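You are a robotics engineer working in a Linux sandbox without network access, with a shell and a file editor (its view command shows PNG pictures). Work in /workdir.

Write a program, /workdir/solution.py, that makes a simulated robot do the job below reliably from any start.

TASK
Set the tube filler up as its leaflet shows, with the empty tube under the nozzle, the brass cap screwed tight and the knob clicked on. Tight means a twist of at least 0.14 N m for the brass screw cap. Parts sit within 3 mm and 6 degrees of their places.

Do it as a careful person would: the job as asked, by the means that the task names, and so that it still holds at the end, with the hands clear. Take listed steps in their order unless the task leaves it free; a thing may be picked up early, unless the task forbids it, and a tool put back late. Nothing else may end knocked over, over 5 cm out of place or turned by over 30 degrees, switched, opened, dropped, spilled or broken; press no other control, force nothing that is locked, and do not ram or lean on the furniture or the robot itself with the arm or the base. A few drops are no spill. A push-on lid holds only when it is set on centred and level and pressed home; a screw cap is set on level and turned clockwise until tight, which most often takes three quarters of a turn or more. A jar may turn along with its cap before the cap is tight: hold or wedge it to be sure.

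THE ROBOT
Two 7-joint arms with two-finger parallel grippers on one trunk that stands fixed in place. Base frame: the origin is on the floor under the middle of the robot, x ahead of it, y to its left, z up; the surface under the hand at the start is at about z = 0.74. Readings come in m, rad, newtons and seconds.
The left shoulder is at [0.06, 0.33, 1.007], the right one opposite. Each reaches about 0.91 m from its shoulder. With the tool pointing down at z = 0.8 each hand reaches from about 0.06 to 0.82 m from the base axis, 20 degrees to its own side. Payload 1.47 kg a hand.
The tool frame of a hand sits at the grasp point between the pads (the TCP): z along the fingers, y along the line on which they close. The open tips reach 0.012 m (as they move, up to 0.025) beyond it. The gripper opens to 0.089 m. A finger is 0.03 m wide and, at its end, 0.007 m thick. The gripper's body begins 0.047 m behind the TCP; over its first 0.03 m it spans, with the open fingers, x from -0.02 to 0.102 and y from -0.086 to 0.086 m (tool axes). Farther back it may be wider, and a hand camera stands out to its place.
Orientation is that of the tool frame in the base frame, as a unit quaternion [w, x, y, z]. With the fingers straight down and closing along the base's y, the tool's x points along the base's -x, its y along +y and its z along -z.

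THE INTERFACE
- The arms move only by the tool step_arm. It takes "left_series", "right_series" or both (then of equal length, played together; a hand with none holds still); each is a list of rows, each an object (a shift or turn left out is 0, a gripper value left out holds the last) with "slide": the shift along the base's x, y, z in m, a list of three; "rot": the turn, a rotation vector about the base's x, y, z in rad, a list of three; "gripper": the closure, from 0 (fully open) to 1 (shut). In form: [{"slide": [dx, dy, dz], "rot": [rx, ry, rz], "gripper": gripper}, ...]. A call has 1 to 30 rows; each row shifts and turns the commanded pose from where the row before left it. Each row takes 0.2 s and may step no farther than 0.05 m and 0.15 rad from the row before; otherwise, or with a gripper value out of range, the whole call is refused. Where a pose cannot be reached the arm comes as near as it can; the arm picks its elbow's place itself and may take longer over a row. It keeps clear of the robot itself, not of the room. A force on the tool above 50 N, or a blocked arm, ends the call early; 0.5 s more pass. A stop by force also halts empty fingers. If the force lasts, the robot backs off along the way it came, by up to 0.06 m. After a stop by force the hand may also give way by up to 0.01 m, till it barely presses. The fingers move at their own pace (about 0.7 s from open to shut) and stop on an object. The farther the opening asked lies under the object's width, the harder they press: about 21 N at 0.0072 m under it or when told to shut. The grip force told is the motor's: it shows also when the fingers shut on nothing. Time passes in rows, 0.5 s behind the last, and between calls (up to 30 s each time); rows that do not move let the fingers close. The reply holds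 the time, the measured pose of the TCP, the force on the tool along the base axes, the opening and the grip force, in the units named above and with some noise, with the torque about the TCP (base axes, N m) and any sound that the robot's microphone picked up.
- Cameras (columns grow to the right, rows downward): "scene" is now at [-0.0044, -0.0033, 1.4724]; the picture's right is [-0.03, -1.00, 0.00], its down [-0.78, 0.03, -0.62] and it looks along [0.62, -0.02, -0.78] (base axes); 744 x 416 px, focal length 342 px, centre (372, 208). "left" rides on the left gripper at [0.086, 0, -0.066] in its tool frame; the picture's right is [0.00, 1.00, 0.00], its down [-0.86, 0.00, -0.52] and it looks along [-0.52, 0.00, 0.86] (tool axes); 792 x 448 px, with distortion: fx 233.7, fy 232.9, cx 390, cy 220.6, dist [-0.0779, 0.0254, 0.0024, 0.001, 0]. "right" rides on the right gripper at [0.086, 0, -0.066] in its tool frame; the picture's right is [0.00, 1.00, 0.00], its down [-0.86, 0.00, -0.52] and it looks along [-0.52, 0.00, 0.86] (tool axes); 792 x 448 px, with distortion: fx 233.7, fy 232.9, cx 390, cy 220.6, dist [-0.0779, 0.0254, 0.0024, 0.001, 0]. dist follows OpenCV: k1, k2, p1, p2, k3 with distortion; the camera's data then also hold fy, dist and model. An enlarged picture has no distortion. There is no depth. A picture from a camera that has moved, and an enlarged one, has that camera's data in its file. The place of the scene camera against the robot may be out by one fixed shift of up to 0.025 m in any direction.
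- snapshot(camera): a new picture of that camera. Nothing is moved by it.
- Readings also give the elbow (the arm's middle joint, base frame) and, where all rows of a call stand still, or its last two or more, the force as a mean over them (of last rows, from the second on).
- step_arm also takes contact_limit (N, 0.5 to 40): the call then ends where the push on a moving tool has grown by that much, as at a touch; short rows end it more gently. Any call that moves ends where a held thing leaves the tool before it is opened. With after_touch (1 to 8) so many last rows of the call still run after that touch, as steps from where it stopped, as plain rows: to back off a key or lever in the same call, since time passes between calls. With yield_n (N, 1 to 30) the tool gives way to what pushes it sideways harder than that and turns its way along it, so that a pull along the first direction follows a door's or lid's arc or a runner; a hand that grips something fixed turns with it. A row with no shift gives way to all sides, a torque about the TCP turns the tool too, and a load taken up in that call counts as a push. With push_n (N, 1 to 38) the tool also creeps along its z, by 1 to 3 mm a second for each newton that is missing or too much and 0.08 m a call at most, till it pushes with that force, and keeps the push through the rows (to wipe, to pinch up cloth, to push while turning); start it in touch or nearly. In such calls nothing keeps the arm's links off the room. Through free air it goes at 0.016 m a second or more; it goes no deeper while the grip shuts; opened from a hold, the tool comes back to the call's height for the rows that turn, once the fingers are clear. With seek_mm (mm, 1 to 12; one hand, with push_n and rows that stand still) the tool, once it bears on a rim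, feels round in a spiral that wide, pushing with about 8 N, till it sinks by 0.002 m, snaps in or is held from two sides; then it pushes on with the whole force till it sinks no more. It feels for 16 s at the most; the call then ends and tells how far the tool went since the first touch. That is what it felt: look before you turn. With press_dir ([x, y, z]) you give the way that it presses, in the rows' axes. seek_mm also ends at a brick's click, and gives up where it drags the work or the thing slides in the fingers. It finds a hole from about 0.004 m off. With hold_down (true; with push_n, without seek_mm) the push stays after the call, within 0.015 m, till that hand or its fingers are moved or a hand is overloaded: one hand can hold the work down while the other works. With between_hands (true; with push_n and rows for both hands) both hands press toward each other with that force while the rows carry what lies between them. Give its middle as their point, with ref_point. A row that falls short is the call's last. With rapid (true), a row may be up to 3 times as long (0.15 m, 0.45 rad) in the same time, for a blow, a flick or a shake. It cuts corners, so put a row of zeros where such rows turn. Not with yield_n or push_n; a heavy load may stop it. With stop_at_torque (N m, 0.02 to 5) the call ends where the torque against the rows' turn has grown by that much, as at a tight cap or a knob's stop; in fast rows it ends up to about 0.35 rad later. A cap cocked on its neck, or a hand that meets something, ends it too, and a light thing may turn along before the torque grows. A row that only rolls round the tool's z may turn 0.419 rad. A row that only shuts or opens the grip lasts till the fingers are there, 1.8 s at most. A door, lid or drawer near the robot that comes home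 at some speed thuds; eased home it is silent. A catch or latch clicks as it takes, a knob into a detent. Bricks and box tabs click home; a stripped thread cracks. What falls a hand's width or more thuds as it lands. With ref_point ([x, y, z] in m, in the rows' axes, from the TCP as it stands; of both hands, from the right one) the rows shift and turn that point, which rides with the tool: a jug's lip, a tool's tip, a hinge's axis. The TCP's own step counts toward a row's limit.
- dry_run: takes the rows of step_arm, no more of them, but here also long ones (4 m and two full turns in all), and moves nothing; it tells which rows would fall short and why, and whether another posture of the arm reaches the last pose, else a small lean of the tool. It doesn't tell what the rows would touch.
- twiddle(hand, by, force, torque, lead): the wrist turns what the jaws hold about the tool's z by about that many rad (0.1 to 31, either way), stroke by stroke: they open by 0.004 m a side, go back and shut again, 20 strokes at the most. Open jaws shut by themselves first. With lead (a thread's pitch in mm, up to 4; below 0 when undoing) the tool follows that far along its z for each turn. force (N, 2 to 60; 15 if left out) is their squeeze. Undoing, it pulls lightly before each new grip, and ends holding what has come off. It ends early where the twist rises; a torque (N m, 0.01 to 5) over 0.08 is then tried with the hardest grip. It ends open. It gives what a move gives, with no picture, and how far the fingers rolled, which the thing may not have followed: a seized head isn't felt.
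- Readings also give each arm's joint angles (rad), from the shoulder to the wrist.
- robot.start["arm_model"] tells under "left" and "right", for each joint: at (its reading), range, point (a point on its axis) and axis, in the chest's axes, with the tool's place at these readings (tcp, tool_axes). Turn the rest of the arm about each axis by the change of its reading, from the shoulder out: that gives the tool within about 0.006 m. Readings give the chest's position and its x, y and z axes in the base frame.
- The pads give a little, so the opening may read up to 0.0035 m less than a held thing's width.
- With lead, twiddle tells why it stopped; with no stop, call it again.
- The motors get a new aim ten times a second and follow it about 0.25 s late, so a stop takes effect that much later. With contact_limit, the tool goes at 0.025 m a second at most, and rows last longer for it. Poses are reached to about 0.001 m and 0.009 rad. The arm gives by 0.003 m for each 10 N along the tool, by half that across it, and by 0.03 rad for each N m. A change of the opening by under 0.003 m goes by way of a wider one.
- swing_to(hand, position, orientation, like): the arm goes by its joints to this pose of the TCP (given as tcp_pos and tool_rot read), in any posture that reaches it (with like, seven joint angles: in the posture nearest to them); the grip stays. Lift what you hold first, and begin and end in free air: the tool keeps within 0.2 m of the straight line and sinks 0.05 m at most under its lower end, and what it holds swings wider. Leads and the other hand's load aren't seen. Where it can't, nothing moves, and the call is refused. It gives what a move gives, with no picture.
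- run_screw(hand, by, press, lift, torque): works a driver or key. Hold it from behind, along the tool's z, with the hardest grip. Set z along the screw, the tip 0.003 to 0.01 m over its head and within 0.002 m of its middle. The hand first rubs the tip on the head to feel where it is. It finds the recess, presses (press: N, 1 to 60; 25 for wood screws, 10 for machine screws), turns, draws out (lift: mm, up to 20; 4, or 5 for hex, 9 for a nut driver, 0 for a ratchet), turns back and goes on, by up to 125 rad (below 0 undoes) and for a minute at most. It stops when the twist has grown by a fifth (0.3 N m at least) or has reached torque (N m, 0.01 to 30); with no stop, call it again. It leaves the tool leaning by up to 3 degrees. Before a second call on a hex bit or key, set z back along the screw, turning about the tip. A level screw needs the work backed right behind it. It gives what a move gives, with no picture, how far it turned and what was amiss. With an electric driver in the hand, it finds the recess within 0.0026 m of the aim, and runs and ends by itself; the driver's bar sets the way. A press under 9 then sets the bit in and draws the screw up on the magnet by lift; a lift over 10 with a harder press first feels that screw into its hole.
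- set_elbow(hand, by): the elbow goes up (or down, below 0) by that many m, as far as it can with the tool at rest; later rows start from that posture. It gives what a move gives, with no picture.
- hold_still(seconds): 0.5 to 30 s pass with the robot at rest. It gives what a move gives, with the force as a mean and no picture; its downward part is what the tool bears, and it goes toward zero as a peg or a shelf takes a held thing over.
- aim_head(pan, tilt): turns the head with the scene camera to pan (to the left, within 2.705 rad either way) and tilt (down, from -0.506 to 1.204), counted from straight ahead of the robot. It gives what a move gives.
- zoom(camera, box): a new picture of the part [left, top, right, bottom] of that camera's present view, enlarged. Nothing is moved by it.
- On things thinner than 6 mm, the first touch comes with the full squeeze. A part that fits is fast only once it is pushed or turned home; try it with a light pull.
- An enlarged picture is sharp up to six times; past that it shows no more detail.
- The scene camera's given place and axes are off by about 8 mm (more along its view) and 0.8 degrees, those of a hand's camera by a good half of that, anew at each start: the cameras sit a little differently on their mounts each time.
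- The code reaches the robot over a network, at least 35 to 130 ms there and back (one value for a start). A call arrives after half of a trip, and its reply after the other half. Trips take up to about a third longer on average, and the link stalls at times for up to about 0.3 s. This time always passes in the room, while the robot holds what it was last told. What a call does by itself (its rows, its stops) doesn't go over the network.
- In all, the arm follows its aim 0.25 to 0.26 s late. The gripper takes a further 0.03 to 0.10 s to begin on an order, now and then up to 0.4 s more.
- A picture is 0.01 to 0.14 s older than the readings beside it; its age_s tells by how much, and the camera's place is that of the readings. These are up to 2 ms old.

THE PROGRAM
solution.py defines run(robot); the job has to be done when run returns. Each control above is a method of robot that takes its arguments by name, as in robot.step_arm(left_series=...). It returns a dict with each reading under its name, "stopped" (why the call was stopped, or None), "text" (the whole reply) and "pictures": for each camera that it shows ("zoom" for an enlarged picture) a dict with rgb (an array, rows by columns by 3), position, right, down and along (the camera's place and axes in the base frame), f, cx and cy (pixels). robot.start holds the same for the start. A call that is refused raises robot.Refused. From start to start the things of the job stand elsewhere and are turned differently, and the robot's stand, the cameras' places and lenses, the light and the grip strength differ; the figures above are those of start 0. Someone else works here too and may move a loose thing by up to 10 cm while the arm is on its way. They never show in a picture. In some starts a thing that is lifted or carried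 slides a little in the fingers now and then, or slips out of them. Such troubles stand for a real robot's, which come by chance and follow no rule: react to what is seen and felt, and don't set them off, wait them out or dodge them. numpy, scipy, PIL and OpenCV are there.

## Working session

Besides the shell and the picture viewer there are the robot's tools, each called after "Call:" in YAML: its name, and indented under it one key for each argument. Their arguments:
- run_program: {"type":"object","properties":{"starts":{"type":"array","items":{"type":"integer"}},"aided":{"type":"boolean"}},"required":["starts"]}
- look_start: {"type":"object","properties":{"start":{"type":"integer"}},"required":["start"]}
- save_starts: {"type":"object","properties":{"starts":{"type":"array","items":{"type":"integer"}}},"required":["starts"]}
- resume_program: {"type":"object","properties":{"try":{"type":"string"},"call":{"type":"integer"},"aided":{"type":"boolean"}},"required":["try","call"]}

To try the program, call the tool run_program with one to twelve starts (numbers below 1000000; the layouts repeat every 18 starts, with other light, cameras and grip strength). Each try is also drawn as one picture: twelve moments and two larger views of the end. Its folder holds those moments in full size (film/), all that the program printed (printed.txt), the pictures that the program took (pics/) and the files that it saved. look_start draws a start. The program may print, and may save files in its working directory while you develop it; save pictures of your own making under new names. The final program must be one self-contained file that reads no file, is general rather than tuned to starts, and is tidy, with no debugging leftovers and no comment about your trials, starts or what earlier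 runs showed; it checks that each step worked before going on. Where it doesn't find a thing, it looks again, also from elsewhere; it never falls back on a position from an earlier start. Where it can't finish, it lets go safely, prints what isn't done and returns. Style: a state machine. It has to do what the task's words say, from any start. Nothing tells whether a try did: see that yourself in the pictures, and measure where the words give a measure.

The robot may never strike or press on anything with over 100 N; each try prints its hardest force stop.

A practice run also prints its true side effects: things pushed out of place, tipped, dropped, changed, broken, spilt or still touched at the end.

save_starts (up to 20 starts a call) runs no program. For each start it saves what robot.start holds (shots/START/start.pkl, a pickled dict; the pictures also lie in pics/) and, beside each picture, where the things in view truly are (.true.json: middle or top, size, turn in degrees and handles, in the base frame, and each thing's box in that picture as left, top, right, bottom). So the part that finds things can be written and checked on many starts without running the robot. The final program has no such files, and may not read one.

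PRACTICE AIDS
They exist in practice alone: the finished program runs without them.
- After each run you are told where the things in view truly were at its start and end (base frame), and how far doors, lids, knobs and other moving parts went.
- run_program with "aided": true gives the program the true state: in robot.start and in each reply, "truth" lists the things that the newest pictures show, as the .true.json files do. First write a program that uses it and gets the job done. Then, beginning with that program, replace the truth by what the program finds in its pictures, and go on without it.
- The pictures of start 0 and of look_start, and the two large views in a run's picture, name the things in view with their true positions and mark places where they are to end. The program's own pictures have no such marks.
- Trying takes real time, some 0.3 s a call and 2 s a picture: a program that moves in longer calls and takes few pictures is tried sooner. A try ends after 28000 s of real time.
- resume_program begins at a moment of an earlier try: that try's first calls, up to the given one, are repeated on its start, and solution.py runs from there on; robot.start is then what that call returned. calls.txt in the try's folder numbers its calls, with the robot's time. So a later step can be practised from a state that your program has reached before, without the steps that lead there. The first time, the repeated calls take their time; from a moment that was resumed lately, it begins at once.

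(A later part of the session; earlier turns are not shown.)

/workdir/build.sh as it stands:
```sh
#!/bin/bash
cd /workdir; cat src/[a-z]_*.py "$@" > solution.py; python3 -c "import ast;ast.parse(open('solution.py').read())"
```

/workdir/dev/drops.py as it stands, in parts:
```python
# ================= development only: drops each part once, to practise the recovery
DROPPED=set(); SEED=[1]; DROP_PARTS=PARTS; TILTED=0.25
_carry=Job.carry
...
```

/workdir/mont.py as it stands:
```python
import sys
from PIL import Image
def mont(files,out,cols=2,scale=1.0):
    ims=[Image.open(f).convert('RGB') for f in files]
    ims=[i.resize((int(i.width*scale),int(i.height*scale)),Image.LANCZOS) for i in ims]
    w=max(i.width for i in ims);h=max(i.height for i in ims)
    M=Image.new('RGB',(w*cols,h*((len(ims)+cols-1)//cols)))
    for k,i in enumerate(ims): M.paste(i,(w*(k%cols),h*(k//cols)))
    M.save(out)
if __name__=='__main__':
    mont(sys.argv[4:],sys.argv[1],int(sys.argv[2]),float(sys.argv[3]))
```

Call:
run_program:
  starts: [47,48,49,50,51,52,53,54,55,56]

```text
start 47: the program ran to its end; ended at 654 s after 296 calls; force stops 0; side effects: none; picture: runs/029_start47/film.png
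truly, at the start (base frame, m): tube socket middle [0.73, 0.005, 0.761], turned -94.0 degrees; empty paint tube middle [0.489, 0.202, 0.785], turned -90.0 degrees; yoke middle [0.584, 0.178, 0.756], turned -90.0 degrees; brass nozzle middle [0.465, 0.047, 0.76], turned -140.0 degrees; steel barrel middle [0.676, -0.211, 0.771], turned 98.0 degrees; piston middle [0.683, -0.095, 0.781], turned 180.0 degrees; brass screw cap middle [0.649, 0.038, 0.747], turned 77.0 degrees; palm knob middle [0.491, -0.188, 0.752], turned 112.0 degrees; brass-gear roll middle [0.527, -0.38, 0.774], turned -90.0 degrees
truly, at the end (base frame, m): tube socket middle [0.534, 0.001, 0.775], turned -34.0 degrees; empty paint tube middle [0.534, 0.001, 0.8], turned -117.0 degrees; yoke middle [0.534, 0.0, 0.852], turned -90.0 degrees; brass nozzle middle [0.534, 0.001, 0.85], turned 159.0 degrees; steel barrel middle [0.534, 0.001, 0.893], turned 103.0 degrees; piston middle [0.534, 0.001, 0.912], turned -166.0 degrees; brass screw cap middle [0.534, 0.001, 0.922], turned 68.0 degrees; palm knob middle [0.534, 0.001, 0.953], turned 156.0 degrees; brass-gear roll middle [0.527, -0.38, 0.774], turned -90.0 degrees; two-gear roll middle [0.599, -0.375, 0.774], turned -90.0 degrees; bearing comb middle [0.549, -0.74, 0.759], turned -90.0 degrees
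Done: all parts are fitted, the cap is tight and the knob is clicked on.

start 48: the program ran to its end; ended at 702 s after 328 calls; force stops 0; side effects: none; picture: runs/029_start48/film.png
truly, at the start (base frame, m): tube socket middle [0.689, 0.153, 0.761], turned 14.0 degrees; empty paint tube middle [0.489, 0.102, 0.785], turned -90.0 degrees; yoke middle [0.584, 0.078, 0.756], turned -90.0 degrees; brass nozzle middle [0.593, -0.091, 0.76], turned -72.0 degrees; steel barrel middle [0.642, -0.204, 0.771], turned 130.0 degrees; piston middle [0.666, -0.05, 0.781], turned -20.0 degrees; brass screw cap middle [0.41, -0.063, 0.747], turned 14.0 degrees; palm knob middle [0.49, -0.23, 0.752], turned 175.0 degrees; brass-gear roll middle [0.527, -0.48, 0.774], turned -90.0 degrees; two-gear roll middle [0.599, -0.475, 0.774], turned -90.0 degrees
truly, at the end (base frame, m): tube socket middle [0.534, -0.1, 0.775], turned -29.0 degrees; empty paint tube middle [0.534, -0.101, 0.8], turned -105.0 degrees; yoke middle [0.534, -0.099, 0.852], turned -90.0 degrees; brass nozzle middle [0.534, -0.099, 0.85], turned -162.0 degrees; steel barrel middle [0.534, -0.099, 0.893], turned 123.0 degrees; piston middle [0.533, -0.099, 0.912], turned -19.0 degrees; brass screw cap middle [0.534, -0.099, 0.921], turned 22.0 degrees; palm knob middle [0.533, -0.099, 0.953], turned -139.0 degrees; brass-gear roll middle [0.527, -0.48, 0.774], turned -90.0 degrees; two-gear roll middle [0.599, -0.475, 0.774], turned -90.0 degrees
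take: the tube socket is not between the fingers
Done: all parts are fitted, the cap is tight and the knob is clicked on.

start 49: the program ran to its end; ended at 1076 s after 460 calls; force stops 0; side effects: none; picture: runs/029_start49/film.png
truly, at the start (base frame, m): tube socket middle [0.697, 0.149, 0.761], turned -30.0 degrees; empty paint tube middle [0.489, 0.202, 0.785], turned -90.0 degrees; yoke middle [0.584, 0.178, 0.756], turned -90.0 degrees; brass nozzle middle [0.348, 0.014, 0.76], turned -136.0 degrees; steel barrel middle [0.632, -0.124, 0.771], turned 179.0 degrees; piston middle [0.434, 0.019, 0.781], turned -62.0 degrees; brass screw cap middle [0.454, -0.209, 0.747], turned 31.0 degrees; palm knob middle [0.655, -0.019, 0.752], turned -60.0 degrees
truly, at the end (base frame, m): tube socket middle [0.534, 0.0, 0.775], turned -75.0 degrees; empty paint tube middle [0.534, 0.0, 0.8], turned -87.0 degrees; yoke middle [0.534, -0.001, 0.852], turned -90.0 degrees; brass nozzle middle [0.533, -0.001, 0.85], turned 64.0 degrees; steel barrel middle [0.533, -0.001, 0.893], turned 166.0 degrees; piston middle [0.533, -0.001, 0.912], turned -47.0 degrees; brass screw cap middle [0.533, -0.001, 0.921], turned 51.0 degrees; palm knob middle [0.533, -0.001, 0.953], turned -60.0 degrees; brass-gear roll middle [0.527, -0.38, 0.774], turned -90.0 degrees; two-gear roll middle [0.599, -0.375, 0.774], turned -90.0 degrees; bearing comb middle [0.549, -0.74, 0.759], turned -90.0 degrees
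carry: the brass nozzle slipped out of the left hand
Done: all parts are fitted, the cap is tight and the knob is clicked on.

start 50: the program ran to its end; ended at 831 s after 359 calls; force stops 0; side effects: none; picture: runs/029_start50/film.png
truly, at the start (base frame, m): tube socket middle [0.377, 0.095, 0.761], turned -154.0 degrees; empty paint tube middle [0.489, 0.202, 0.785], turned -90.0 degrees; yoke middle [0.584, 0.178, 0.756], turned -90.0 degrees; brass nozzle middle [0.371, 0.191, 0.76], turned 114.0 degrees; steel barrel middle [0.343, -0.168, 0.771], turned 127.0 degrees; piston middle [0.407, -0.083, 0.781], turned 68.0 degrees; brass screw cap middle [0.671, -0.081, 0.747], turned 143.0 degrees; palm knob middle [0.651, -0.206, 0.752], turned -105.0 degrees; brass-gear roll middle [0.527, -0.38, 0.774], turned -90.0 degrees; two-gear roll middle [0.599, -0.375, 0.774], turned -90.0 degrees; black-gear roll middle [0.671, -0.372, 0.774], turned -90.0 degrees
truly, at the end (base frame, m): tube socket middle [0.535, 0.0, 0.775], turned -152.0 degrees; empty paint tube middle [0.535, 0.001, 0.8], turned -119.0 degrees; yoke middle [0.534, 0.0, 0.852], turned -90.0 degrees; brass nozzle middle [0.534, 0.0, 0.85], turned 44.0 degrees; steel barrel middle [0.534, 0.0, 0.893], turned 168.0 degrees; piston middle [0.534, 0.0, 0.912], turned 98.0 degrees; brass screw cap middle [0.534, 0.0, 0.922], turned 141.0 degrees; palm knob middle [0.534, 0.0, 0.953], turned -90.0 degrees; brass-gear roll middle [0.527, -0.38, 0.774], turned -90.0 degrees; two-gear roll middle [0.599, -0.375, 0.774], turned -90.0 degrees; bearing comb middle [0.549, -0.74, 0.759], turned -90.0 degrees
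take: the brass nozzle is not between the fingers
Done: all parts are fitted, the cap is tight and the knob is clicked on.

start 51: the program ran to its end; ended at 1245 s after 494 calls; force stops 0; side effects: none; picture: runs/029_start51/film.png
truly, at the start (base frame, m): tube socket middle [0.671, -0.136, 0.761], turned 30.0 degrees; empty paint tube middle [0.489, 0.202, 0.785], turned -90.0 degrees; yoke middle [0.584, 0.178, 0.756], turned -90.0 degrees; brass nozzle middle [0.432, 0.038, 0.76], turned 19.0 degrees; steel barrel middle [0.671, 0.172, 0.771], turned 120.0 degrees; piston middle [0.389, -0.318, 0.781], turned 123.0 degrees; brass screw cap middle [0.473, -0.144, 0.747], turned -180.0 degrees; palm knob middle [0.604, -0.008, 0.752], turned -52.0 degrees; brass-gear roll middle [0.527, -0.38, 0.774], turned -90.0 degrees; two-gear roll middle [0.599, -0.375, 0.774], turned -90.0 degrees
truly, at the end (base frame, m): tube socket middle [0.534, 0.0, 0.775], turned -64.0 degrees; empty paint tube middle [0.534, 0.001, 0.8], turned -90.0 degrees; yoke middle [0.534, 0.001, 0.852], turned -90.0 degrees; brass nozzle middle [0.534, 0.0, 0.85], turned 63.0 degrees; steel barrel middle [0.534, 0.0, 0.893], turned 97.0 degrees; piston middle [0.535, 0.0, 0.912], turned -162.0 degrees; brass screw cap middle [0.534, 0.0, 0.921], turned -157.0 degrees; palm knob middle [0.535, 0.0, 0.953], turned -91.0 degrees; brass-gear roll middle [0.527, -0.38, 0.774], turned -90.0 degrees; two-gear roll middle [0.599, -0.375, 0.774], turned -90.0 degrees; bearing comb middle [0.549, -0.74, 0.759], turned -90.0 degrees
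carry: the tube socket slipped out of the right hand
carry: the yoke slipped out of the left hand
Done: all parts are fitted, the cap is tight and the knob is clicked on.

start 52: the program ran to its end; ended at 640 s after 308 calls; force stops 0; side effects: none; picture: runs/029_start52/film.png
truly, at the start (base frame, m): tube socket middle [0.693, 0.162, 0.761], turned -135.0 degrees; empty paint tube middle [0.489, 0.252, 0.785], turned -90.0 degrees; yoke middle [0.584, 0.228, 0.756], turned -90.0 degrees; brass nozzle middle [0.596, 0.058, 0.76], turned 17.0 degrees; steel barrel middle [0.673, 0.021, 0.771], turned 75.0 degrees; piston middle [0.385, 0.014, 0.781], turned -120.0 degrees; brass screw cap middle [0.649, -0.062, 0.747], turned -59.0 degrees; palm knob middle [0.51, -0.139, 0.752], turned 67.0 degrees; brass-gear roll middle [0.527, -0.33, 0.774], turned -90.0 degrees
truly, at the end (base frame, m): tube socket middle [0.534, 0.049, 0.775], turned 179.0 degrees; empty paint tube middle [0.534, 0.049, 0.8], turned -105.0 degrees; yoke middle [0.534, 0.05, 0.852], turned -90.0 degrees; brass nozzle middle [0.534, 0.049, 0.85], turned 106.0 degrees; steel barrel middle [0.534, 0.049, 0.893], turned 74.0 degrees; piston middle [0.534, 0.049, 0.912], turned -105.0 degrees; brass screw cap middle [0.534, 0.049, 0.921], turned -59.0 degrees; palm knob middle [0.534, 0.049, 0.953], turned 67.0 degrees; brass-gear roll middle [0.527, -0.33, 0.774], turned -90.0 degrees; bearing comb middle [0.549, -0.69, 0.759], turned -90.0 degrees; two-gear roll middle [0.599, -0.325, 0.774], turned -90.0 degrees
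Done: all parts are fitted, the cap is tight and the knob is clicked on.

start 53: the program ran to its end; ended at 659 s after 315 calls; force stops 0; side effects: none; picture: runs/029_start53/film.png
truly, at the start (base frame, m): tube socket middle [0.419, 0.204, 0.761], turned 75.0 degrees; empty paint tube middle [0.489, 0.252, 0.785], turned -90.0 degrees; yoke middle [0.584, 0.228, 0.756], turned -90.0 degrees; brass nozzle middle [0.655, 0.057, 0.76], turned 24.0 degrees; steel barrel middle [0.678, -0.067, 0.771], turned -76.0 degrees; piston middle [0.491, -0.114, 0.781], turned -121.0 degrees; brass screw cap middle [0.4, 0.092, 0.747], turned 170.0 degrees; palm knob middle [0.422, -0.079, 0.752], turned 34.0 degrees; brass-gear roll middle [0.527, -0.33, 0.774], turned -90.0 degrees; two-gear roll middle [0.599, -0.325, 0.774], turned -90.0 degrees
truly, at the end (base frame, m): tube socket middle [0.534, 0.05, 0.775], turned 45.0 degrees; empty paint tube middle [0.533, 0.049, 0.8], turned -106.0 degrees; yoke middle [0.534, 0.051, 0.852], turned -90.0 degrees; brass nozzle middle [0.534, 0.051, 0.85], turned 39.0 degrees; steel barrel middle [0.534, 0.051, 0.893], turned -82.0 degrees; piston middle [0.534, 0.051, 0.912], turned -122.0 degrees; brass screw cap middle [0.534, 0.051, 0.921], turned 135.0 degrees; palm knob middle [0.534, 0.051, 0.953], turned 64.0 degrees; brass-gear roll middle [0.527, -0.33, 0.774], turned -90.0 degrees; bearing comb middle [0.549, -0.69, 0.759], turned -90.0 degrees
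take: the tube socket is not between the fingers
Done: all parts are fitted, the cap is tight and the knob is clicked on.

start 54: the program ran to its end; ended at 623 s after 307 calls; force stops 0; side effects: none; picture: runs/029_start54/film.png
truly, at the start (base frame, m): tube socket middle [0.676, 0.144, 0.761], turned -179.0 degrees; empty paint tube middle [0.489, 0.252, 0.785], turned -90.0 degrees; yoke middle [0.584, 0.228, 0.756], turned -90.0 degrees; brass nozzle middle [0.636, 0.084, 0.76], turned 84.0 degrees; steel barrel middle [0.725, -0.079, 0.771], turned 121.0 degrees; piston middle [0.428, -0.157, 0.781], turned 27.0 degrees; brass screw cap middle [0.42, -0.032, 0.747], turned 75.0 degrees; palm knob middle [0.506, -0.084, 0.752], turned -19.0 degrees; brass-gear roll middle [0.527, -0.33, 0.774], turned -90.0 degrees; two-gear roll middle [0.599, -0.325, 0.774], turned -90.0 degrees; black-gear roll middle [0.671, -0.322, 0.774], turned -90.0 degrees
truly, at the end (base frame, m): tube socket middle [0.534, 0.05, 0.775], turned 165.0 degrees; empty paint tube middle [0.534, 0.049, 0.8], turned -105.0 degrees; yoke middle [0.534, 0.051, 0.852], turned -90.0 degrees; brass nozzle middle [0.534, 0.051, 0.85], turned 128.0 degrees; steel barrel middle [0.534, 0.052, 0.893], turned 123.0 degrees; piston middle [0.534, 0.051, 0.912], turned 42.0 degrees; brass screw cap middle [0.534, 0.052, 0.921], turned 94.0 degrees; palm knob middle [0.534, 0.051, 0.953], turned -34.0 degrees; brass-gear roll middle [0.527, -0.33, 0.774], turned -90.0 degrees; bearing comb middle [0.549, -0.69, 0.759], turned -90.0 degrees
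Done: all parts are fitted, the cap is tight and the knob is clicked on.

start 55: the program ran to its end; ended at 725 s after 321 calls; force stops 0; side effects: none; picture: runs/029_start55/film.png
truly, at the start (base frame, m): tube socket middle [0.486, 0.11, 0.761], turned -55.0 degrees; empty paint tube middle [0.589, 0.152, 0.785], turned -90.0 degrees; yoke middle [0.684, 0.128, 0.756], turned -90.0 degrees; brass nozzle middle [0.697, -0.081, 0.76], turned -78.0 degrees; steel barrel middle [0.557, -0.209, 0.771], turned 64.0 degrees; piston middle [0.786, -0.064, 0.781], turned 114.0 degrees; brass screw cap middle [0.789, 0.015, 0.747], turned 111.0 degrees; palm knob middle [0.551, -0.022, 0.752], turned -61.0 degrees; brass-gear roll middle [0.627, -0.43, 0.774], turned -90.0 degrees
truly, at the end (base frame, m): tube socket middle [0.634, -0.049, 0.775], turned -87.0 degrees; empty paint tube middle [0.634, -0.049, 0.8], turned -88.0 degrees; yoke middle [0.634, -0.049, 0.852], turned -90.0 degrees; brass nozzle middle [0.634, -0.049, 0.85], turned -168.0 degrees; steel barrel middle [0.634, -0.049, 0.893], turned 32.0 degrees; piston middle [0.634, -0.049, 0.912], turned 114.0 degrees; brass screw cap middle [0.634, -0.049, 0.922], turned 110.0 degrees; palm knob middle [0.634, -0.049, 0.953], turned -91.0 degrees; brass-gear roll middle [0.627, -0.43, 0.774], turned -90.0 degrees
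Done: all parts are fitted, the cap is tight and the knob is clicked on.

start 56: the program ran to its end; ended at 775 s after 358 calls; force stops 0; side effects: none; picture: runs/029_start56/film.png
truly, at the start (base frame, m): tube socket middle [0.729, -0.102, 0.761], turned -151.0 degrees; empty paint tube middle [0.539, 0.202, 0.785], turned -90.0 degrees; yoke middle [0.634, 0.178, 0.756], turned -90.0 degrees; brass nozzle middle [0.377, 0.0, 0.76], turned 47.0 degrees; steel barrel middle [0.635, -0.153, 0.771], turned 179.0 degrees; piston middle [0.459, -0.231, 0.781], turned 167.0 degrees; brass screw cap middle [0.718, -0.014, 0.747], turned 180.0 degrees; palm knob middle [0.585, -0.251, 0.752], turned -24.0 degrees
truly, at the end (base frame, m): tube socket middle [0.584, 0.0, 0.775], turned -119.0 degrees; empty paint tube middle [0.584, 0.001, 0.8], turned -86.0 degrees; yoke middle [0.584, 0.0, 0.852], turned -90.0 degrees; brass nozzle middle [0.584, 0.0, 0.85], turned -14.0 degrees; steel barrel middle [0.584, 0.001, 0.893], turned 169.0 degrees; piston middle [0.584, 0.001, 0.912], turned -178.0 degrees; brass screw cap middle [0.584, 0.001, 0.922], turned -140.0 degrees; palm knob middle [0.584, 0.001, 0.953], turned -9.0 degrees; brass-gear roll middle [0.577, -0.38, 0.774], turned -90.0 degrees
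insert: the brass screw cap has turned in the fingers
Done: all parts are fitted, the cap is tight and the knob is clicked on.
```

```bash
cd /workdir; grep -c same /tmp/rec.txt; grep -v "^same" /tmp/rec.txt | cut -c1-260; for n in 48 53 50 56; do echo "--- $n"; grep -v "^      #" runs/029_start$n/log.txt | grep -B6 -A9 TROUBLE | cut -c1-200; done
```

```text
50
DIFF 026_start35 'v109' y tube t15 [0.39] [ 674.17 -587.92  744.89] tilt 28.5 az -106 -> None None
DIFF 026_start39 'v017', 'v018' socket t2 None None -> [0.63, 0.53] [484.6 429.1 740. ] tilt 0.0 az 0
DIFF 026_start40 'v043', 'v044' nozzle t10 None None -> [0.48, 0.49] [613.5 -25.5 742.2] tilt 48.5 az 57
DIFF 026_start40 'v097', 'v098' barrel t54 [0.54, 0.29] [559.41 174.45 760.46] tilt 46.8 az 0 -> None None
--- 48
   locate v007 {'rack': [484.0, 74.0, 740.0, 0.73], 'socket': [688.0, 161.0, 740.0, 0.86], 'tube': [483.0, 105.0, 744.0, 0.19], 'yoke': [581.0, 82.0, 752.0, 0.81], 'nozzle': [594.0, -90.0, 740.0, 0.75
== choose None #36 t=90.5 cpu=30
== survey tube socket #36 t=90.5 cpu=30
== examine tube socket #37 t=90.5 cpu=30
   confirm v009 0.89 [688.5  153.18 740.  ] tilt 0.0 az 0 believed [687.72 160.63 740.  ] tilt 0.0 az 0
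== take tube socket #42 t=108.3 cpu=30
!! TROUBLE the tube socket is not between the fingers
== recover tube socket #47 t=116.2 cpu=31
== choose tube socket #51 t=128.5 cpu=31
== survey tube socket #51 t=128.5 cpu=31
   locate v011 {'socket': [742.0, 177.0, 740.0, 0.86]}
== examine tube socket #52 t=128.5 cpu=31
   confirm v012 0.76 [741.75 169.18 740.  ] tilt 0.0 az 0 believed [742.21 177.4  740.  ] tilt 0.0 az 0
== take tube socket #57 t=139.2 cpu=32
   reached tube socket left kind () lean 0.00 yaw 1.57 merit 13.3 [741.81 169.03 739.73] tilt 0.0 az 0 0.74 held [ 0.   0.  42.7]
== carry tube socket #66 t=153.5 cpu=32
--- 53
   locate v007 {'rack': [486.0, 219.0, 740.0, 0.82], 'socket': [417.0, 203.0, 740.0, 0.89], 'tube': [485.0, 251.0, 744.0, 0.36], 'yoke': [581.0, 228.0, 752.0, 0.85], 'nozzle': [654.0, 58.0, 740.0, 0.7
== choose None #37 t=90.6 cpu=30
== survey tube socket #37 t=90.6 cpu=30
== examine tube socket #38 t=90.6 cpu=30
   confirm v009 0.91 [418.84 203.73 740.  ] tilt 0.0 az 0 believed [416.66 202.75 740.  ] tilt 0.0 az 0
== take tube socket #45 t=113.3 cpu=31
!! TROUBLE the tube socket is not between the fingers
== recover tube socket #49 t=120.2 cpu=32
== choose tube socket #53 t=133.1 cpu=32
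== survey tube socket #53 t=133.1 cpu=32
   locate v011 {'socket': [326.0, 205.0, 740.0, 0.91]}
== examine tube socket #54 t=133.1 cpu=32
   confirm v012 0.84 [327.98 206.7  740.  ] tilt 0.0 az 0 believed [325.85 204.66 740.  ] tilt 0.0 az 0
== take tube socket #59 t=141.8 cpu=33
   reached tube socket left kind () lean 0.00 yaw 1.31 merit 14.2 [327.72 206.77 739.78] tilt 0.0 az 0 0.74 held [ 0.   0.  42.7]
== carry tube socket #66 t=154.6 cpu=33
--- 50
== accept yoke #119 t=242.1 cpu=36
== choose yoke #121 t=249.9 cpu=36
== survey brass nozzle #121 t=249.9 cpu=36
== examine brass nozzle #122 t=249.9 cpu=36
   confirm v025 0.85 [370.59 190.86 740.  ] tilt 0.0 az 0 believed [371.29 189.8  740.  ] tilt 0.0 az 0
== take brass nozzle #128 t=267.8 cpu=40
!! TROUBLE the brass nozzle is not between the fingers
== recover brass nozzle #132 t=274.9 cpu=40
== choose brass nozzle #136 t=287.6 cpu=40
== survey brass nozzle #136 t=287.6 cpu=40
   locate v027 {'nozzle': [389.0, 132.0, 740.0, 0.79]}
== examine brass nozzle #137 t=287.6 cpu=41
   confirm v028 None None believed [388.89 132.47 740.  ] tilt 0.0 az 0
   locate v029 {'nozzle': [389.0, 133.0, 740.0, 0.78]}
== study brass nozzle #148 t=314.9 cpu=46
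   recognise ['v030', 'v031'] [0.77, 0.88] [396.62 139.18 780.6 ] tilt 180.0 az 180 believed [388.96 132.94 740.  ] tilt 0.0 az 0
--- 56
== take brass screw cap #228 t=433.5 cpu=49
   reached brass screw cap right kind () lean 0.15 yaw -1.57 merit 2.4 [718.63 -13.94 740.4 ] tilt 0.0 az 0 0.74 held [ 6.88  0.   27.42]
== carry brass screw cap #236 t=448.3 cpu=49
   sight v042 0.68 held [ 7.24  0.01 26.23] slid [0.28 0.06 0.01] pose [583.84   0.12 969.56] tilt 0.7 az 0 stack [-0.12 -0.1   0.  ]
== insert brass screw cap #241 t=454.6 cpu=49
   sight v043 0.75 held [ 8.46 -0.19 26.62] slid [ 1.5  -0.14  0.39] pose [584.38   0.19 942.73] tilt 19.6 az -90 stack [-0.24  0.43  0.  ]
!! TROUBLE the brass screw cap has turned in the fingers
== recover brass screw cap #246 t=461.8 cpu=51
== put_aside brass screw cap #246 t=461.8 cpu=51
   sight v044 0.65 held [ 8.47 -0.15 26.62] slid [ 1.51 -0.1   0.39] pose [380.38  30.39 770.62] tilt 0.2 az 30 stack [0. 0. 0.]
== study brass screw cap #254 t=489.1 cpu=52
   recognise ['v045', 'v046'] [0.74, 0.8] [378.74  30.92 740.  ] tilt 0.0 az 0 believed [379.49  29.92 739.22] tilt 0.4 az 30
== plan_grasp brass screw cap #267 t=520.0 cpu=52
== take brass screw cap #267 t=520.0 cpu=52
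   reached brass screw cap right kind ('right', np.float64(0.0), np.float64(0.0075), np.float64(0.005), 0, 0) lean 0.00 yaw 2.62 merit 19.1 [379.44  30.55 740.53] tilt 0.0 az 0 0.84 held [ 0.   0.  24
== carry brass screw cap #283 t=554.7 cpu=53
```

```bash
cd /workdir && grep -B14 -A3 "TROUBLE" runs/029_start56/log.txt | cut -c1-200; python3 mont.py /tmp/m.png 2 1 runs/029_start56/v042*.jpg runs/029_start56/v043*.jpg runs/029_start50/v026*.jpg runs/029_start50/v027*.jpg; sed -n '/== take brass nozzle #128/,/TROUBLE/p' runs/029_start50/log.txt | cut -c1-200
```

```text
      #233 441.6 step_arm r n1 {'contact_limit': 4} [718.4 -24.7 765.5] F [-0.5, 0.8, 0.0] gap 0.0742 0.1 q [ 0.2  0.8 -0.1  1.1 -1.1] 
   reached brass screw cap right kind () lean 0.15 yaw -1.57 merit 2.4 [718.63 -13.94 740.4 ] tilt 0.0 az 0 0.74 held [ 6.88  0.   27.42]
      #234 442.6 step_arm r n1  [718.  -24.8 765.3] F [-0.1, -0.4, 0.0] gap 0.0562 23.8 q [ 0.2  0.8 -0.1  1.1 -1.1] 
      #236 448.3 step_arm r n20 {'contact_limit': 15} [716.1 -32.  835.8] F [0.7, 0.0, -1.3] gap 0.0562 23.1 q [ 0.3  0.8 -0.1  1.2 -1.1] 
== carry brass screw cap #236 t=448.3 cpu=49
      #237 450.6 step_arm r n7  [676.9 -49.8 963.8] F [0.3, -0.2, -1.0] gap 0.0562 23.4 q [ 0.3  1.  -0.1  1.3 -1.1] 
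      #238 452.6 step_arm r n7  [ 582.8  -10.2 1010.1] F [-1.6, 0.2, -1.3] gap 0.0562 24.2 q [ 0.3  1.4 -0.   1.3 -1. ] 
      #239 453.5 step_arm r n1  [583.5 -11.  994.1] F [0.6, 0.7, -1.9] gap 0.0562 23.8 q [ 0.3  1.4 -0.   1.2 -1. ] 
   sight v042 0.68 held [ 7.24  0.01 26.23] slid [0.28 0.06 0.01] pose [583.84   0.12 969.56] tilt 0.7 az 0 stack [-0.12 -0.1   0.  ]
== insert brass screw cap #241 t=454.6 cpu=49
      #242 457.0 step_arm r n6 {'contact_limit': 8} [584.2 -11.1 983.1] F [-0.1, -0.4, -1.9] gap 0.0562 23.0 q [ 0.3  1.5 -0.   1.2 -1. ] 
      #243 459.2 step_arm r n9 {'contact_limit': 5} [583.9 -12.9 967.8] F [0.0, 0.6, -1.5] gap 0.0562 23.0 q [ 0.3  1.5 -0.   1.1 -1. ] ['stopped in row 8 (right hand): the force on the tool changed b
      #244 460.7 step_arm r n11 {'contact_limit': 7} [584.3 -12.5 967.3] F [0.1, 0.8, -2.0] gap 0.0562 23.0 q [ 0.3  1.5 -0.   1.1 -1. ] ['stopped in row 4 (right hand): the force on the tool changed 
   sight v043 0.75 held [ 8.46 -0.19 26.62] slid [ 1.5  -0.14  0.39] pose [584.38   0.19 942.73] tilt 19.6 az -90 stack [-0.24  0.43  0.  ]
!! TROUBLE the brass screw cap has turned in the fingers
== recover brass screw cap #246 t=461.8 cpu=51
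== put_aside brass screw cap #246 t=461.8 cpu=51
      #247 466.3 step_arm r n2 {'contact_limit': 4} [ 583.4  -12.  1012.5] F [0.9, -0.5, -1.6] gap 0.0562 23.7 q [ 0.3  1.4 -0.   1.3 -1. ] 
== take brass nozzle #128 t=267.8 cpu=40
      #129 271.3 step_arm r n13 {'contact_limit': 4} [371.2 191.  809.9] F [0.1, 0.0, -0.8] gap 0.0706 0.1 q [ 0.7  1.6 -0.6  1.  -1. ] 
      #130 273.9 step_arm r n10 {'contact_limit': 4} [369.9 190.7 781.8] F [0.3, 0.0, 0.2] gap 0.0706 0.1 q [ 0.7  1.6 -0.6  0.9 -1. ] 
!! TROUBLE the brass nozzle is not between the fingers
```

View /tmp/m.png

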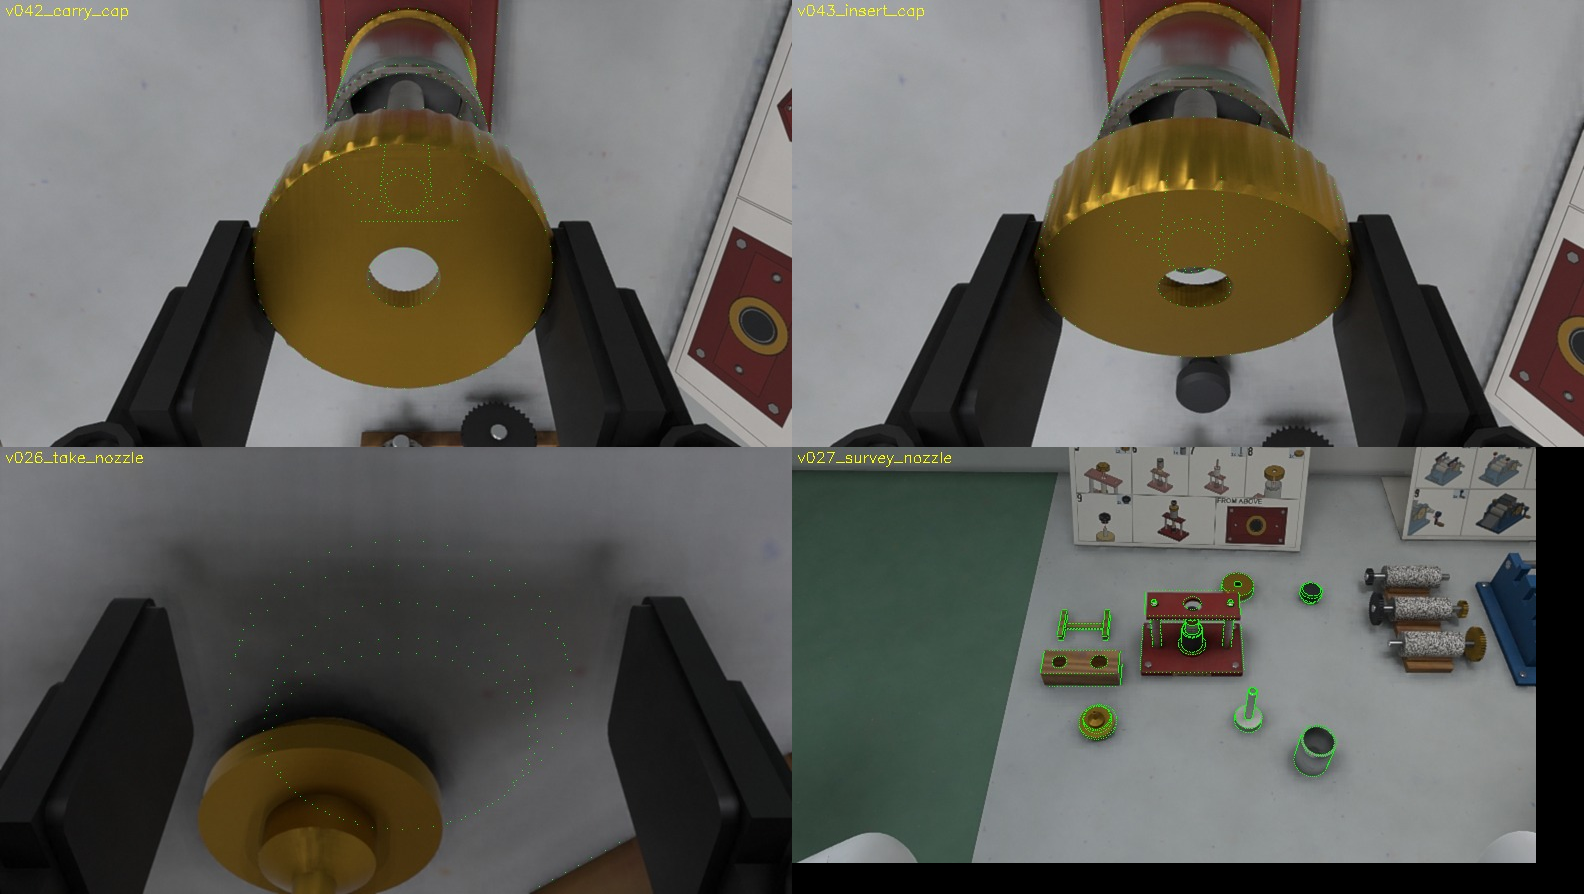

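```bash
cd /workdir && sed -i 's/SEED=\[1\]/SEED=[2]/' dev/drops.py && ./build.sh dev/trace.py dev/drops.py
```

```text
(no output)
```

Call:
run_program:
  starts: [57,58,59,60,61,62]

```text
start 57: the program ran to its end; ended at 1592 s after 510 calls; force stops 0; side effects: none; picture: runs/030_start57/film.png
truly, at the start (base frame, m): tube socket middle [0.566, 0.389, 0.761], turned -135.0 degrees; empty paint tube middle [0.539, 0.302, 0.785], turned -90.0 degrees; yoke middle [0.634, 0.278, 0.756], turned -90.0 degrees; brass nozzle middle [0.529, 0.196, 0.76], turned 23.0 degrees; steel barrel middle [0.687, -0.115, 0.771], turned 162.0 degrees; piston middle [0.718, 0.047, 0.781], turned -114.0 degrees; brass screw cap middle [0.406, 0.157, 0.747], turned -130.0 degrees; palm knob middle [0.567, -0.038, 0.752], turned -14.0 degrees; brass-gear roll middle [0.577, -0.28, 0.774], turned -90.0 degrees; two-gear roll middle [0.649, -0.275, 0.774], turned -90.0 degrees; black-gear roll middle [0.721, -0.272, 0.774], turned -90.0 degrees
truly, at the end (base frame, m): tube socket middle [0.584, 0.1, 0.775], turned -44.0 degrees; empty paint tube middle [0.586, 0.222, 0.749], turned 155.0 degrees; yoke middle [0.635, 0.277, 0.756], turned -89.0 degrees; brass nozzle middle [0.454, -0.091, 0.76], turned -57.0 degrees; steel barrel middle [0.687, -0.115, 0.771], turned 162.0 degrees; piston middle [0.718, 0.047, 0.781], turned -114.0 degrees; brass screw cap middle [0.406, 0.157, 0.747], turned -130.0 degrees; palm knob middle [0.567, -0.038, 0.752], turned -14.0 degrees; bearing comb middle [0.599, -0.64, 0.759], turned -90.0 degrees
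carry: the tube socket slipped out of the left hand
carry: the empty tube slipped out of the left hand
put_aside: the brass nozzle slipped out of the left hand
make_room: there is no way to get at the empty tube
Not done: fitting the empty tube, fitting the yoke, fitting the brass nozzle, fitting the steel barrel, fitting the piston, fitting the brass screw cap, fitting the palm knob, tightening the cap

start 58: the program ran to its end; ended at 1977 s after 864 calls; force stops 0; side effects: none; picture: runs/030_start58/film.png
truly, at the start (base frame, m): tube socket middle [0.675, -0.051, 0.761], turned -168.0 degrees; empty paint tube middle [0.489, 0.202, 0.785], turned -90.0 degrees; yoke middle [0.584, 0.178, 0.756], turned -90.0 degrees; brass nozzle middle [0.556, 0.301, 0.76], turned 129.0 degrees; steel barrel middle [0.639, 0.048, 0.771], turned -70.0 degrees; piston middle [0.562, -0.164, 0.781], turned -33.0 degrees; brass screw cap middle [0.386, -0.119, 0.747], turned 42.0 degrees; palm knob middle [0.401, 0.035, 0.752], turned 74.0 degrees; brass-gear roll middle [0.527, -0.38, 0.774], turned -90.0 degrees; two-gear roll middle [0.599, -0.375, 0.774], turned -90.0 degrees; black-gear roll middle [0.671, -0.372, 0.774], turned -90.0 degrees
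truly, at the end (base frame, m): tube socket middle [0.54, -0.006, 0.775], turned -147.0 degrees; empty paint tube middle [0.509, 0.265, 0.75], turned 127.0 degrees; yoke middle [0.584, 0.178, 0.756], turned -90.0 degrees; brass nozzle middle [0.622, 0.279, 0.756], turned 118.0 degrees; steel barrel middle [0.639, 0.048, 0.771], turned -70.0 degrees; piston middle [0.562, -0.164, 0.781], turned -33.0 degrees; brass screw cap middle [0.386, -0.119, 0.747], turned 42.0 degrees; palm knob middle [0.397, 0.037, 0.752], turned 77.0 degrees; brass-gear roll middle [0.527, -0.38, 0.774], turned -90.0 degrees; two-gear roll middle [0.599, -0.375, 0.774], turned -90.0 degrees; bearing comb middle [0.549, -0.74, 0.759], turned -90.0 degrees
carry: the tube socket slipped out of the right hand
carry: the tube socket slipped out of the right hand
carry: the empty tube slipped out of the left hand
insert: the empty tube has turned in the fingers
insert: the empty tube does not go into its place
insert: the empty tube has turned in the fingers
insert: the empty tube has turned in the fingers
insert: the empty tube has turned in the fingers
put_aside: the empty tube slipped out of the left hand
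insert: the empty tube has turned in the fingers
insert: the empty tube has turned in the fingers
insert: the empty tube does not go into its place
Not done: fitting the empty tube, fitting the yoke, fitting the brass nozzle, fitting the steel barrel, fitting the piston, fitting the brass screw cap, fitting the palm knob, tightening the cap

start 59: the program ran to its end; ended at 1732 s after 534 calls; force stops 1, the hardest at 50 N; side effects: none; picture: runs/030_start59/film.png
truly, at the start (base frame, m): tube socket middle [0.441, -0.054, 0.761], turned 140.0 degrees; empty paint tube middle [0.489, 0.202, 0.785], turned -90.0 degrees; yoke middle [0.584, 0.178, 0.756], turned -90.0 degrees; brass nozzle middle [0.686, 0.13, 0.76], turned 64.0 degrees; steel barrel middle [0.653, -0.114, 0.771], turned 170.0 degrees; piston middle [0.368, -0.12, 0.781], turned 91.0 degrees; brass screw cap middle [0.533, -0.178, 0.747], turned 64.0 degrees; palm knob middle [0.436, 0.077, 0.752], turned -81.0 degrees; brass-gear roll middle [0.527, -0.38, 0.774], turned -90.0 degrees; two-gear roll middle [0.599, -0.375, 0.774], turned -90.0 degrees; black-gear roll middle [0.671, -0.372, 0.774], turned -90.0 degrees
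truly, at the end (base frame, m): tube socket middle [0.534, 0.0, 0.775], turned -149.0 degrees; empty paint tube middle [0.534, 0.0, 0.8], turned -117.0 degrees; yoke middle [0.591, 0.114, 0.744], turned 1.0 degrees; brass nozzle middle [0.69, 0.15, 0.756], turned 97.0 degrees; steel barrel middle [0.653, -0.114, 0.771], turned 170.0 degrees; piston middle [0.368, -0.12, 0.781], turned 91.0 degrees; brass screw cap middle [0.533, -0.178, 0.747], turned 64.0 degrees; palm knob middle [0.436, 0.077, 0.752], turned -81.0 degrees; brass-gear roll middle [0.527, -0.38, 0.774], turned -90.0 degrees; two-gear roll middle [0.599, -0.375, 0.774], turned -90.0 degrees; bearing comb middle [0.549, -0.74, 0.759], turned -90.0 degrees
carry: the tube socket slipped out of the right hand
carry: the empty tube slipped out of the left hand
carry: the yoke slipped out of the left hand
take: the brass nozzle slipped out of the left hand
push_free: something is in the way behind the yoke
push_free: the right hand was stopped in row 5 (right hand): the force on the tool passed its limit at 50 N (the readings are from after the stop); the commanded pose is now the measured one
Not done: fitting the yoke, fitting the brass nozzle, fitting the steel barrel, fitting the piston, fitting the brass screw cap, fitting the palm knob, tightening the cap

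start 60: the program ran to its end; ended at 447 s after 132 calls; force stops 0; side effects: none; picture: runs/030_start60/film.png
truly, at the start (base frame, m): tube socket middle [0.724, 0.066, 0.761], turned -47.0 degrees; empty paint tube middle [0.539, 0.152, 0.785], turned -90.0 degrees; yoke middle [0.634, 0.128, 0.756], turned -90.0 degrees; brass nozzle middle [0.42, -0.019, 0.76], turned -166.0 degrees; steel barrel middle [0.42, -0.132, 0.771], turned 119.0 degrees; piston middle [0.639, -0.249, 0.781], turned -172.0 degrees; brass screw cap middle [0.711, -0.069, 0.747], turned 138.0 degrees; palm knob middle [0.495, 0.022, 0.752], turned 80.0 degrees; brass-gear roll middle [0.577, -0.43, 0.774], turned -90.0 degrees; two-gear roll middle [0.649, -0.425, 0.774], turned -90.0 degrees
truly, at the end (base frame, m): tube socket middle [0.995, 0.445, 0.756], turned -123.0 degrees; empty paint tube middle [0.539, 0.152, 0.785], turned -90.0 degrees; yoke middle [0.634, 0.128, 0.756], turned -90.0 degrees; brass nozzle middle [0.42, -0.019, 0.76], turned -166.0 degrees; steel barrel middle [0.42, -0.132, 0.771], turned 119.0 degrees; piston middle [0.639, -0.249, 0.781], turned -172.0 degrees; brass screw cap middle [0.711, -0.07, 0.747], turned 138.0 degrees; palm knob middle [0.495, 0.022, 0.752], turned 80.0 degrees; brass-gear roll middle [0.577, -0.43, 0.774], turned -90.0 degrees
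carry: the tube socket slipped out of the left hand
make_room: there is no way to get at the tube socket
make_room: there is no way to get at the tube socket
make_room: there is no way to get at the tube socket
make_room: there is no way to get at the tube socket
make_room: there is no way to get at the tube socket
Not done: fitting the tube socket, fitting the empty tube, fitting the yoke, fitting the brass nozzle, fitting the steel barrel, fitting the piston, fitting the brass screw cap, fitting the palm knob, tightening the cap

start 61: the program ran to its end; ended at 3231 s after 1163 calls; force stops 0; side effects: none; picture: runs/030_start61/film.png
truly, at the start (base frame, m): tube socket middle [0.413, 0.114, 0.761], turned -170.0 degrees; empty paint tube middle [0.489, 0.202, 0.785], turned -90.0 degrees; yoke middle [0.584, 0.178, 0.756], turned -90.0 degrees; brass nozzle middle [0.626, 0.029, 0.76], turned 140.0 degrees; steel barrel middle [0.542, -0.217, 0.771], turned 46.0 degrees; piston middle [0.445, -0.168, 0.781], turned -85.0 degrees; brass screw cap middle [0.622, -0.091, 0.747], turned -11.0 degrees; palm knob middle [0.373, -0.017, 0.752], turned -125.0 degrees; brass-gear roll middle [0.527, -0.38, 0.774], turned -90.0 degrees
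truly, at the end (base frame, m): tube socket middle [0.534, 0.0, 0.775], turned -171.0 degrees; empty paint tube middle [0.534, 0.0, 0.8], turned -84.0 degrees; yoke middle [0.663, 0.011, 0.764], turned -122.0 degrees; brass nozzle middle [0.672, -0.014, 0.756], turned -137.0 degrees; steel barrel middle [0.542, -0.217, 0.771], turned 46.0 degrees; piston middle [0.445, -0.168, 0.781], turned -85.0 degrees; brass screw cap middle [0.56, 0.359, 0.747], turned 33.0 degrees; palm knob middle [0.373, -0.017, 0.752], turned -125.0 degrees; brass-gear roll middle [0.527, -0.38, 0.774], turned -90.0 degrees; two-gear roll middle [0.599, -0.375, 0.774], turned -90.0 degrees; bearing comb middle [0.549, -0.74, 0.759], turned -90.0 degrees
carry: the tube socket slipped out of the right hand
put_aside: the tube socket slipped out of the right hand
take: something is in the way at the tube socket
take: something is in the way at the tube socket
take: something is in the way at the tube socket
take: something is in the way at the tube socket
take: something is in the way at the tube socket
take: something is in the way at the tube socket
put_aside: the tube socket slipped out of the right hand
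take: the tube socket is not between the fingers
insert: the tube socket does not go into its place
carry: the empty tube slipped out of the left hand
carry: the yoke slipped out of the left hand
look_for: the yoke is nowhere to be seen
look_for: the yoke is nowhere to be seen
Not done: fitting the yoke, fitting the brass nozzle, fitting the steel barrel, fitting the piston, fitting the brass screw cap, fitting the palm knob, tightening the cap

start 62: the program ran to its end; ended at 1833 s after 742 calls; force stops 0; side effects: tf piston was dropped, not set down; tf yoke was dropped, not set down; tf nozzle was dropped, not set down; tf gland was dropped, not set down; picture: runs/030_start62/film.png
truly, at the start (base frame, m): tube socket middle [0.7, 0.242, 0.761], turned 21.0 degrees; empty paint tube middle [0.539, 0.152, 0.785], turned -90.0 degrees; yoke middle [0.634, 0.128, 0.756], turned -90.0 degrees; brass nozzle middle [0.378, -0.108, 0.76], turned 78.0 degrees; steel barrel middle [0.661, -0.285, 0.771], turned -134.0 degrees; piston middle [0.688, -0.087, 0.781], turned -65.0 degrees; brass screw cap middle [0.432, -0.004, 0.747], turned -170.0 degrees; palm knob middle [0.754, -0.115, 0.752], turned -109.0 degrees
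truly, at the end (base frame, m): tube socket middle [0.583, -0.05, 0.775], turned 0.0 degrees; empty paint tube middle [0.583, -0.05, 0.8], turned -40.0 degrees; yoke middle [0.584, -0.051, 0.852], turned -90.0 degrees; brass nozzle middle [0.583, -0.051, 0.85], turned -44.0 degrees; steel barrel middle [0.583, -0.051, 0.893], turned -125.0 degrees; piston middle [0.584, -0.051, 0.912], turned 5.0 degrees; brass screw cap middle [0.583, -0.051, 0.921], turned 107.0 degrees; palm knob middle [0.584, -0.051, 0.953], turned 11.0 degrees; brass-gear roll middle [0.577, -0.43, 0.774], turned -90.0 degrees
carry: the tube socket slipped out of the left hand
carry: the empty tube slipped out of the left hand
carry: the yoke slipped out of the left hand
carry: the brass nozzle slipped out of the left hand
carry: the steel barrel slipped out of the right hand
carry: the piston slipped out of the right hand
carry: the brass screw cap slipped out of the right hand
take: something is in the way at the brass screw cap
carry: the palm knob slipped out of the right hand
Done: all parts are fitted, the cap is tight and the knob is clicked on.
```

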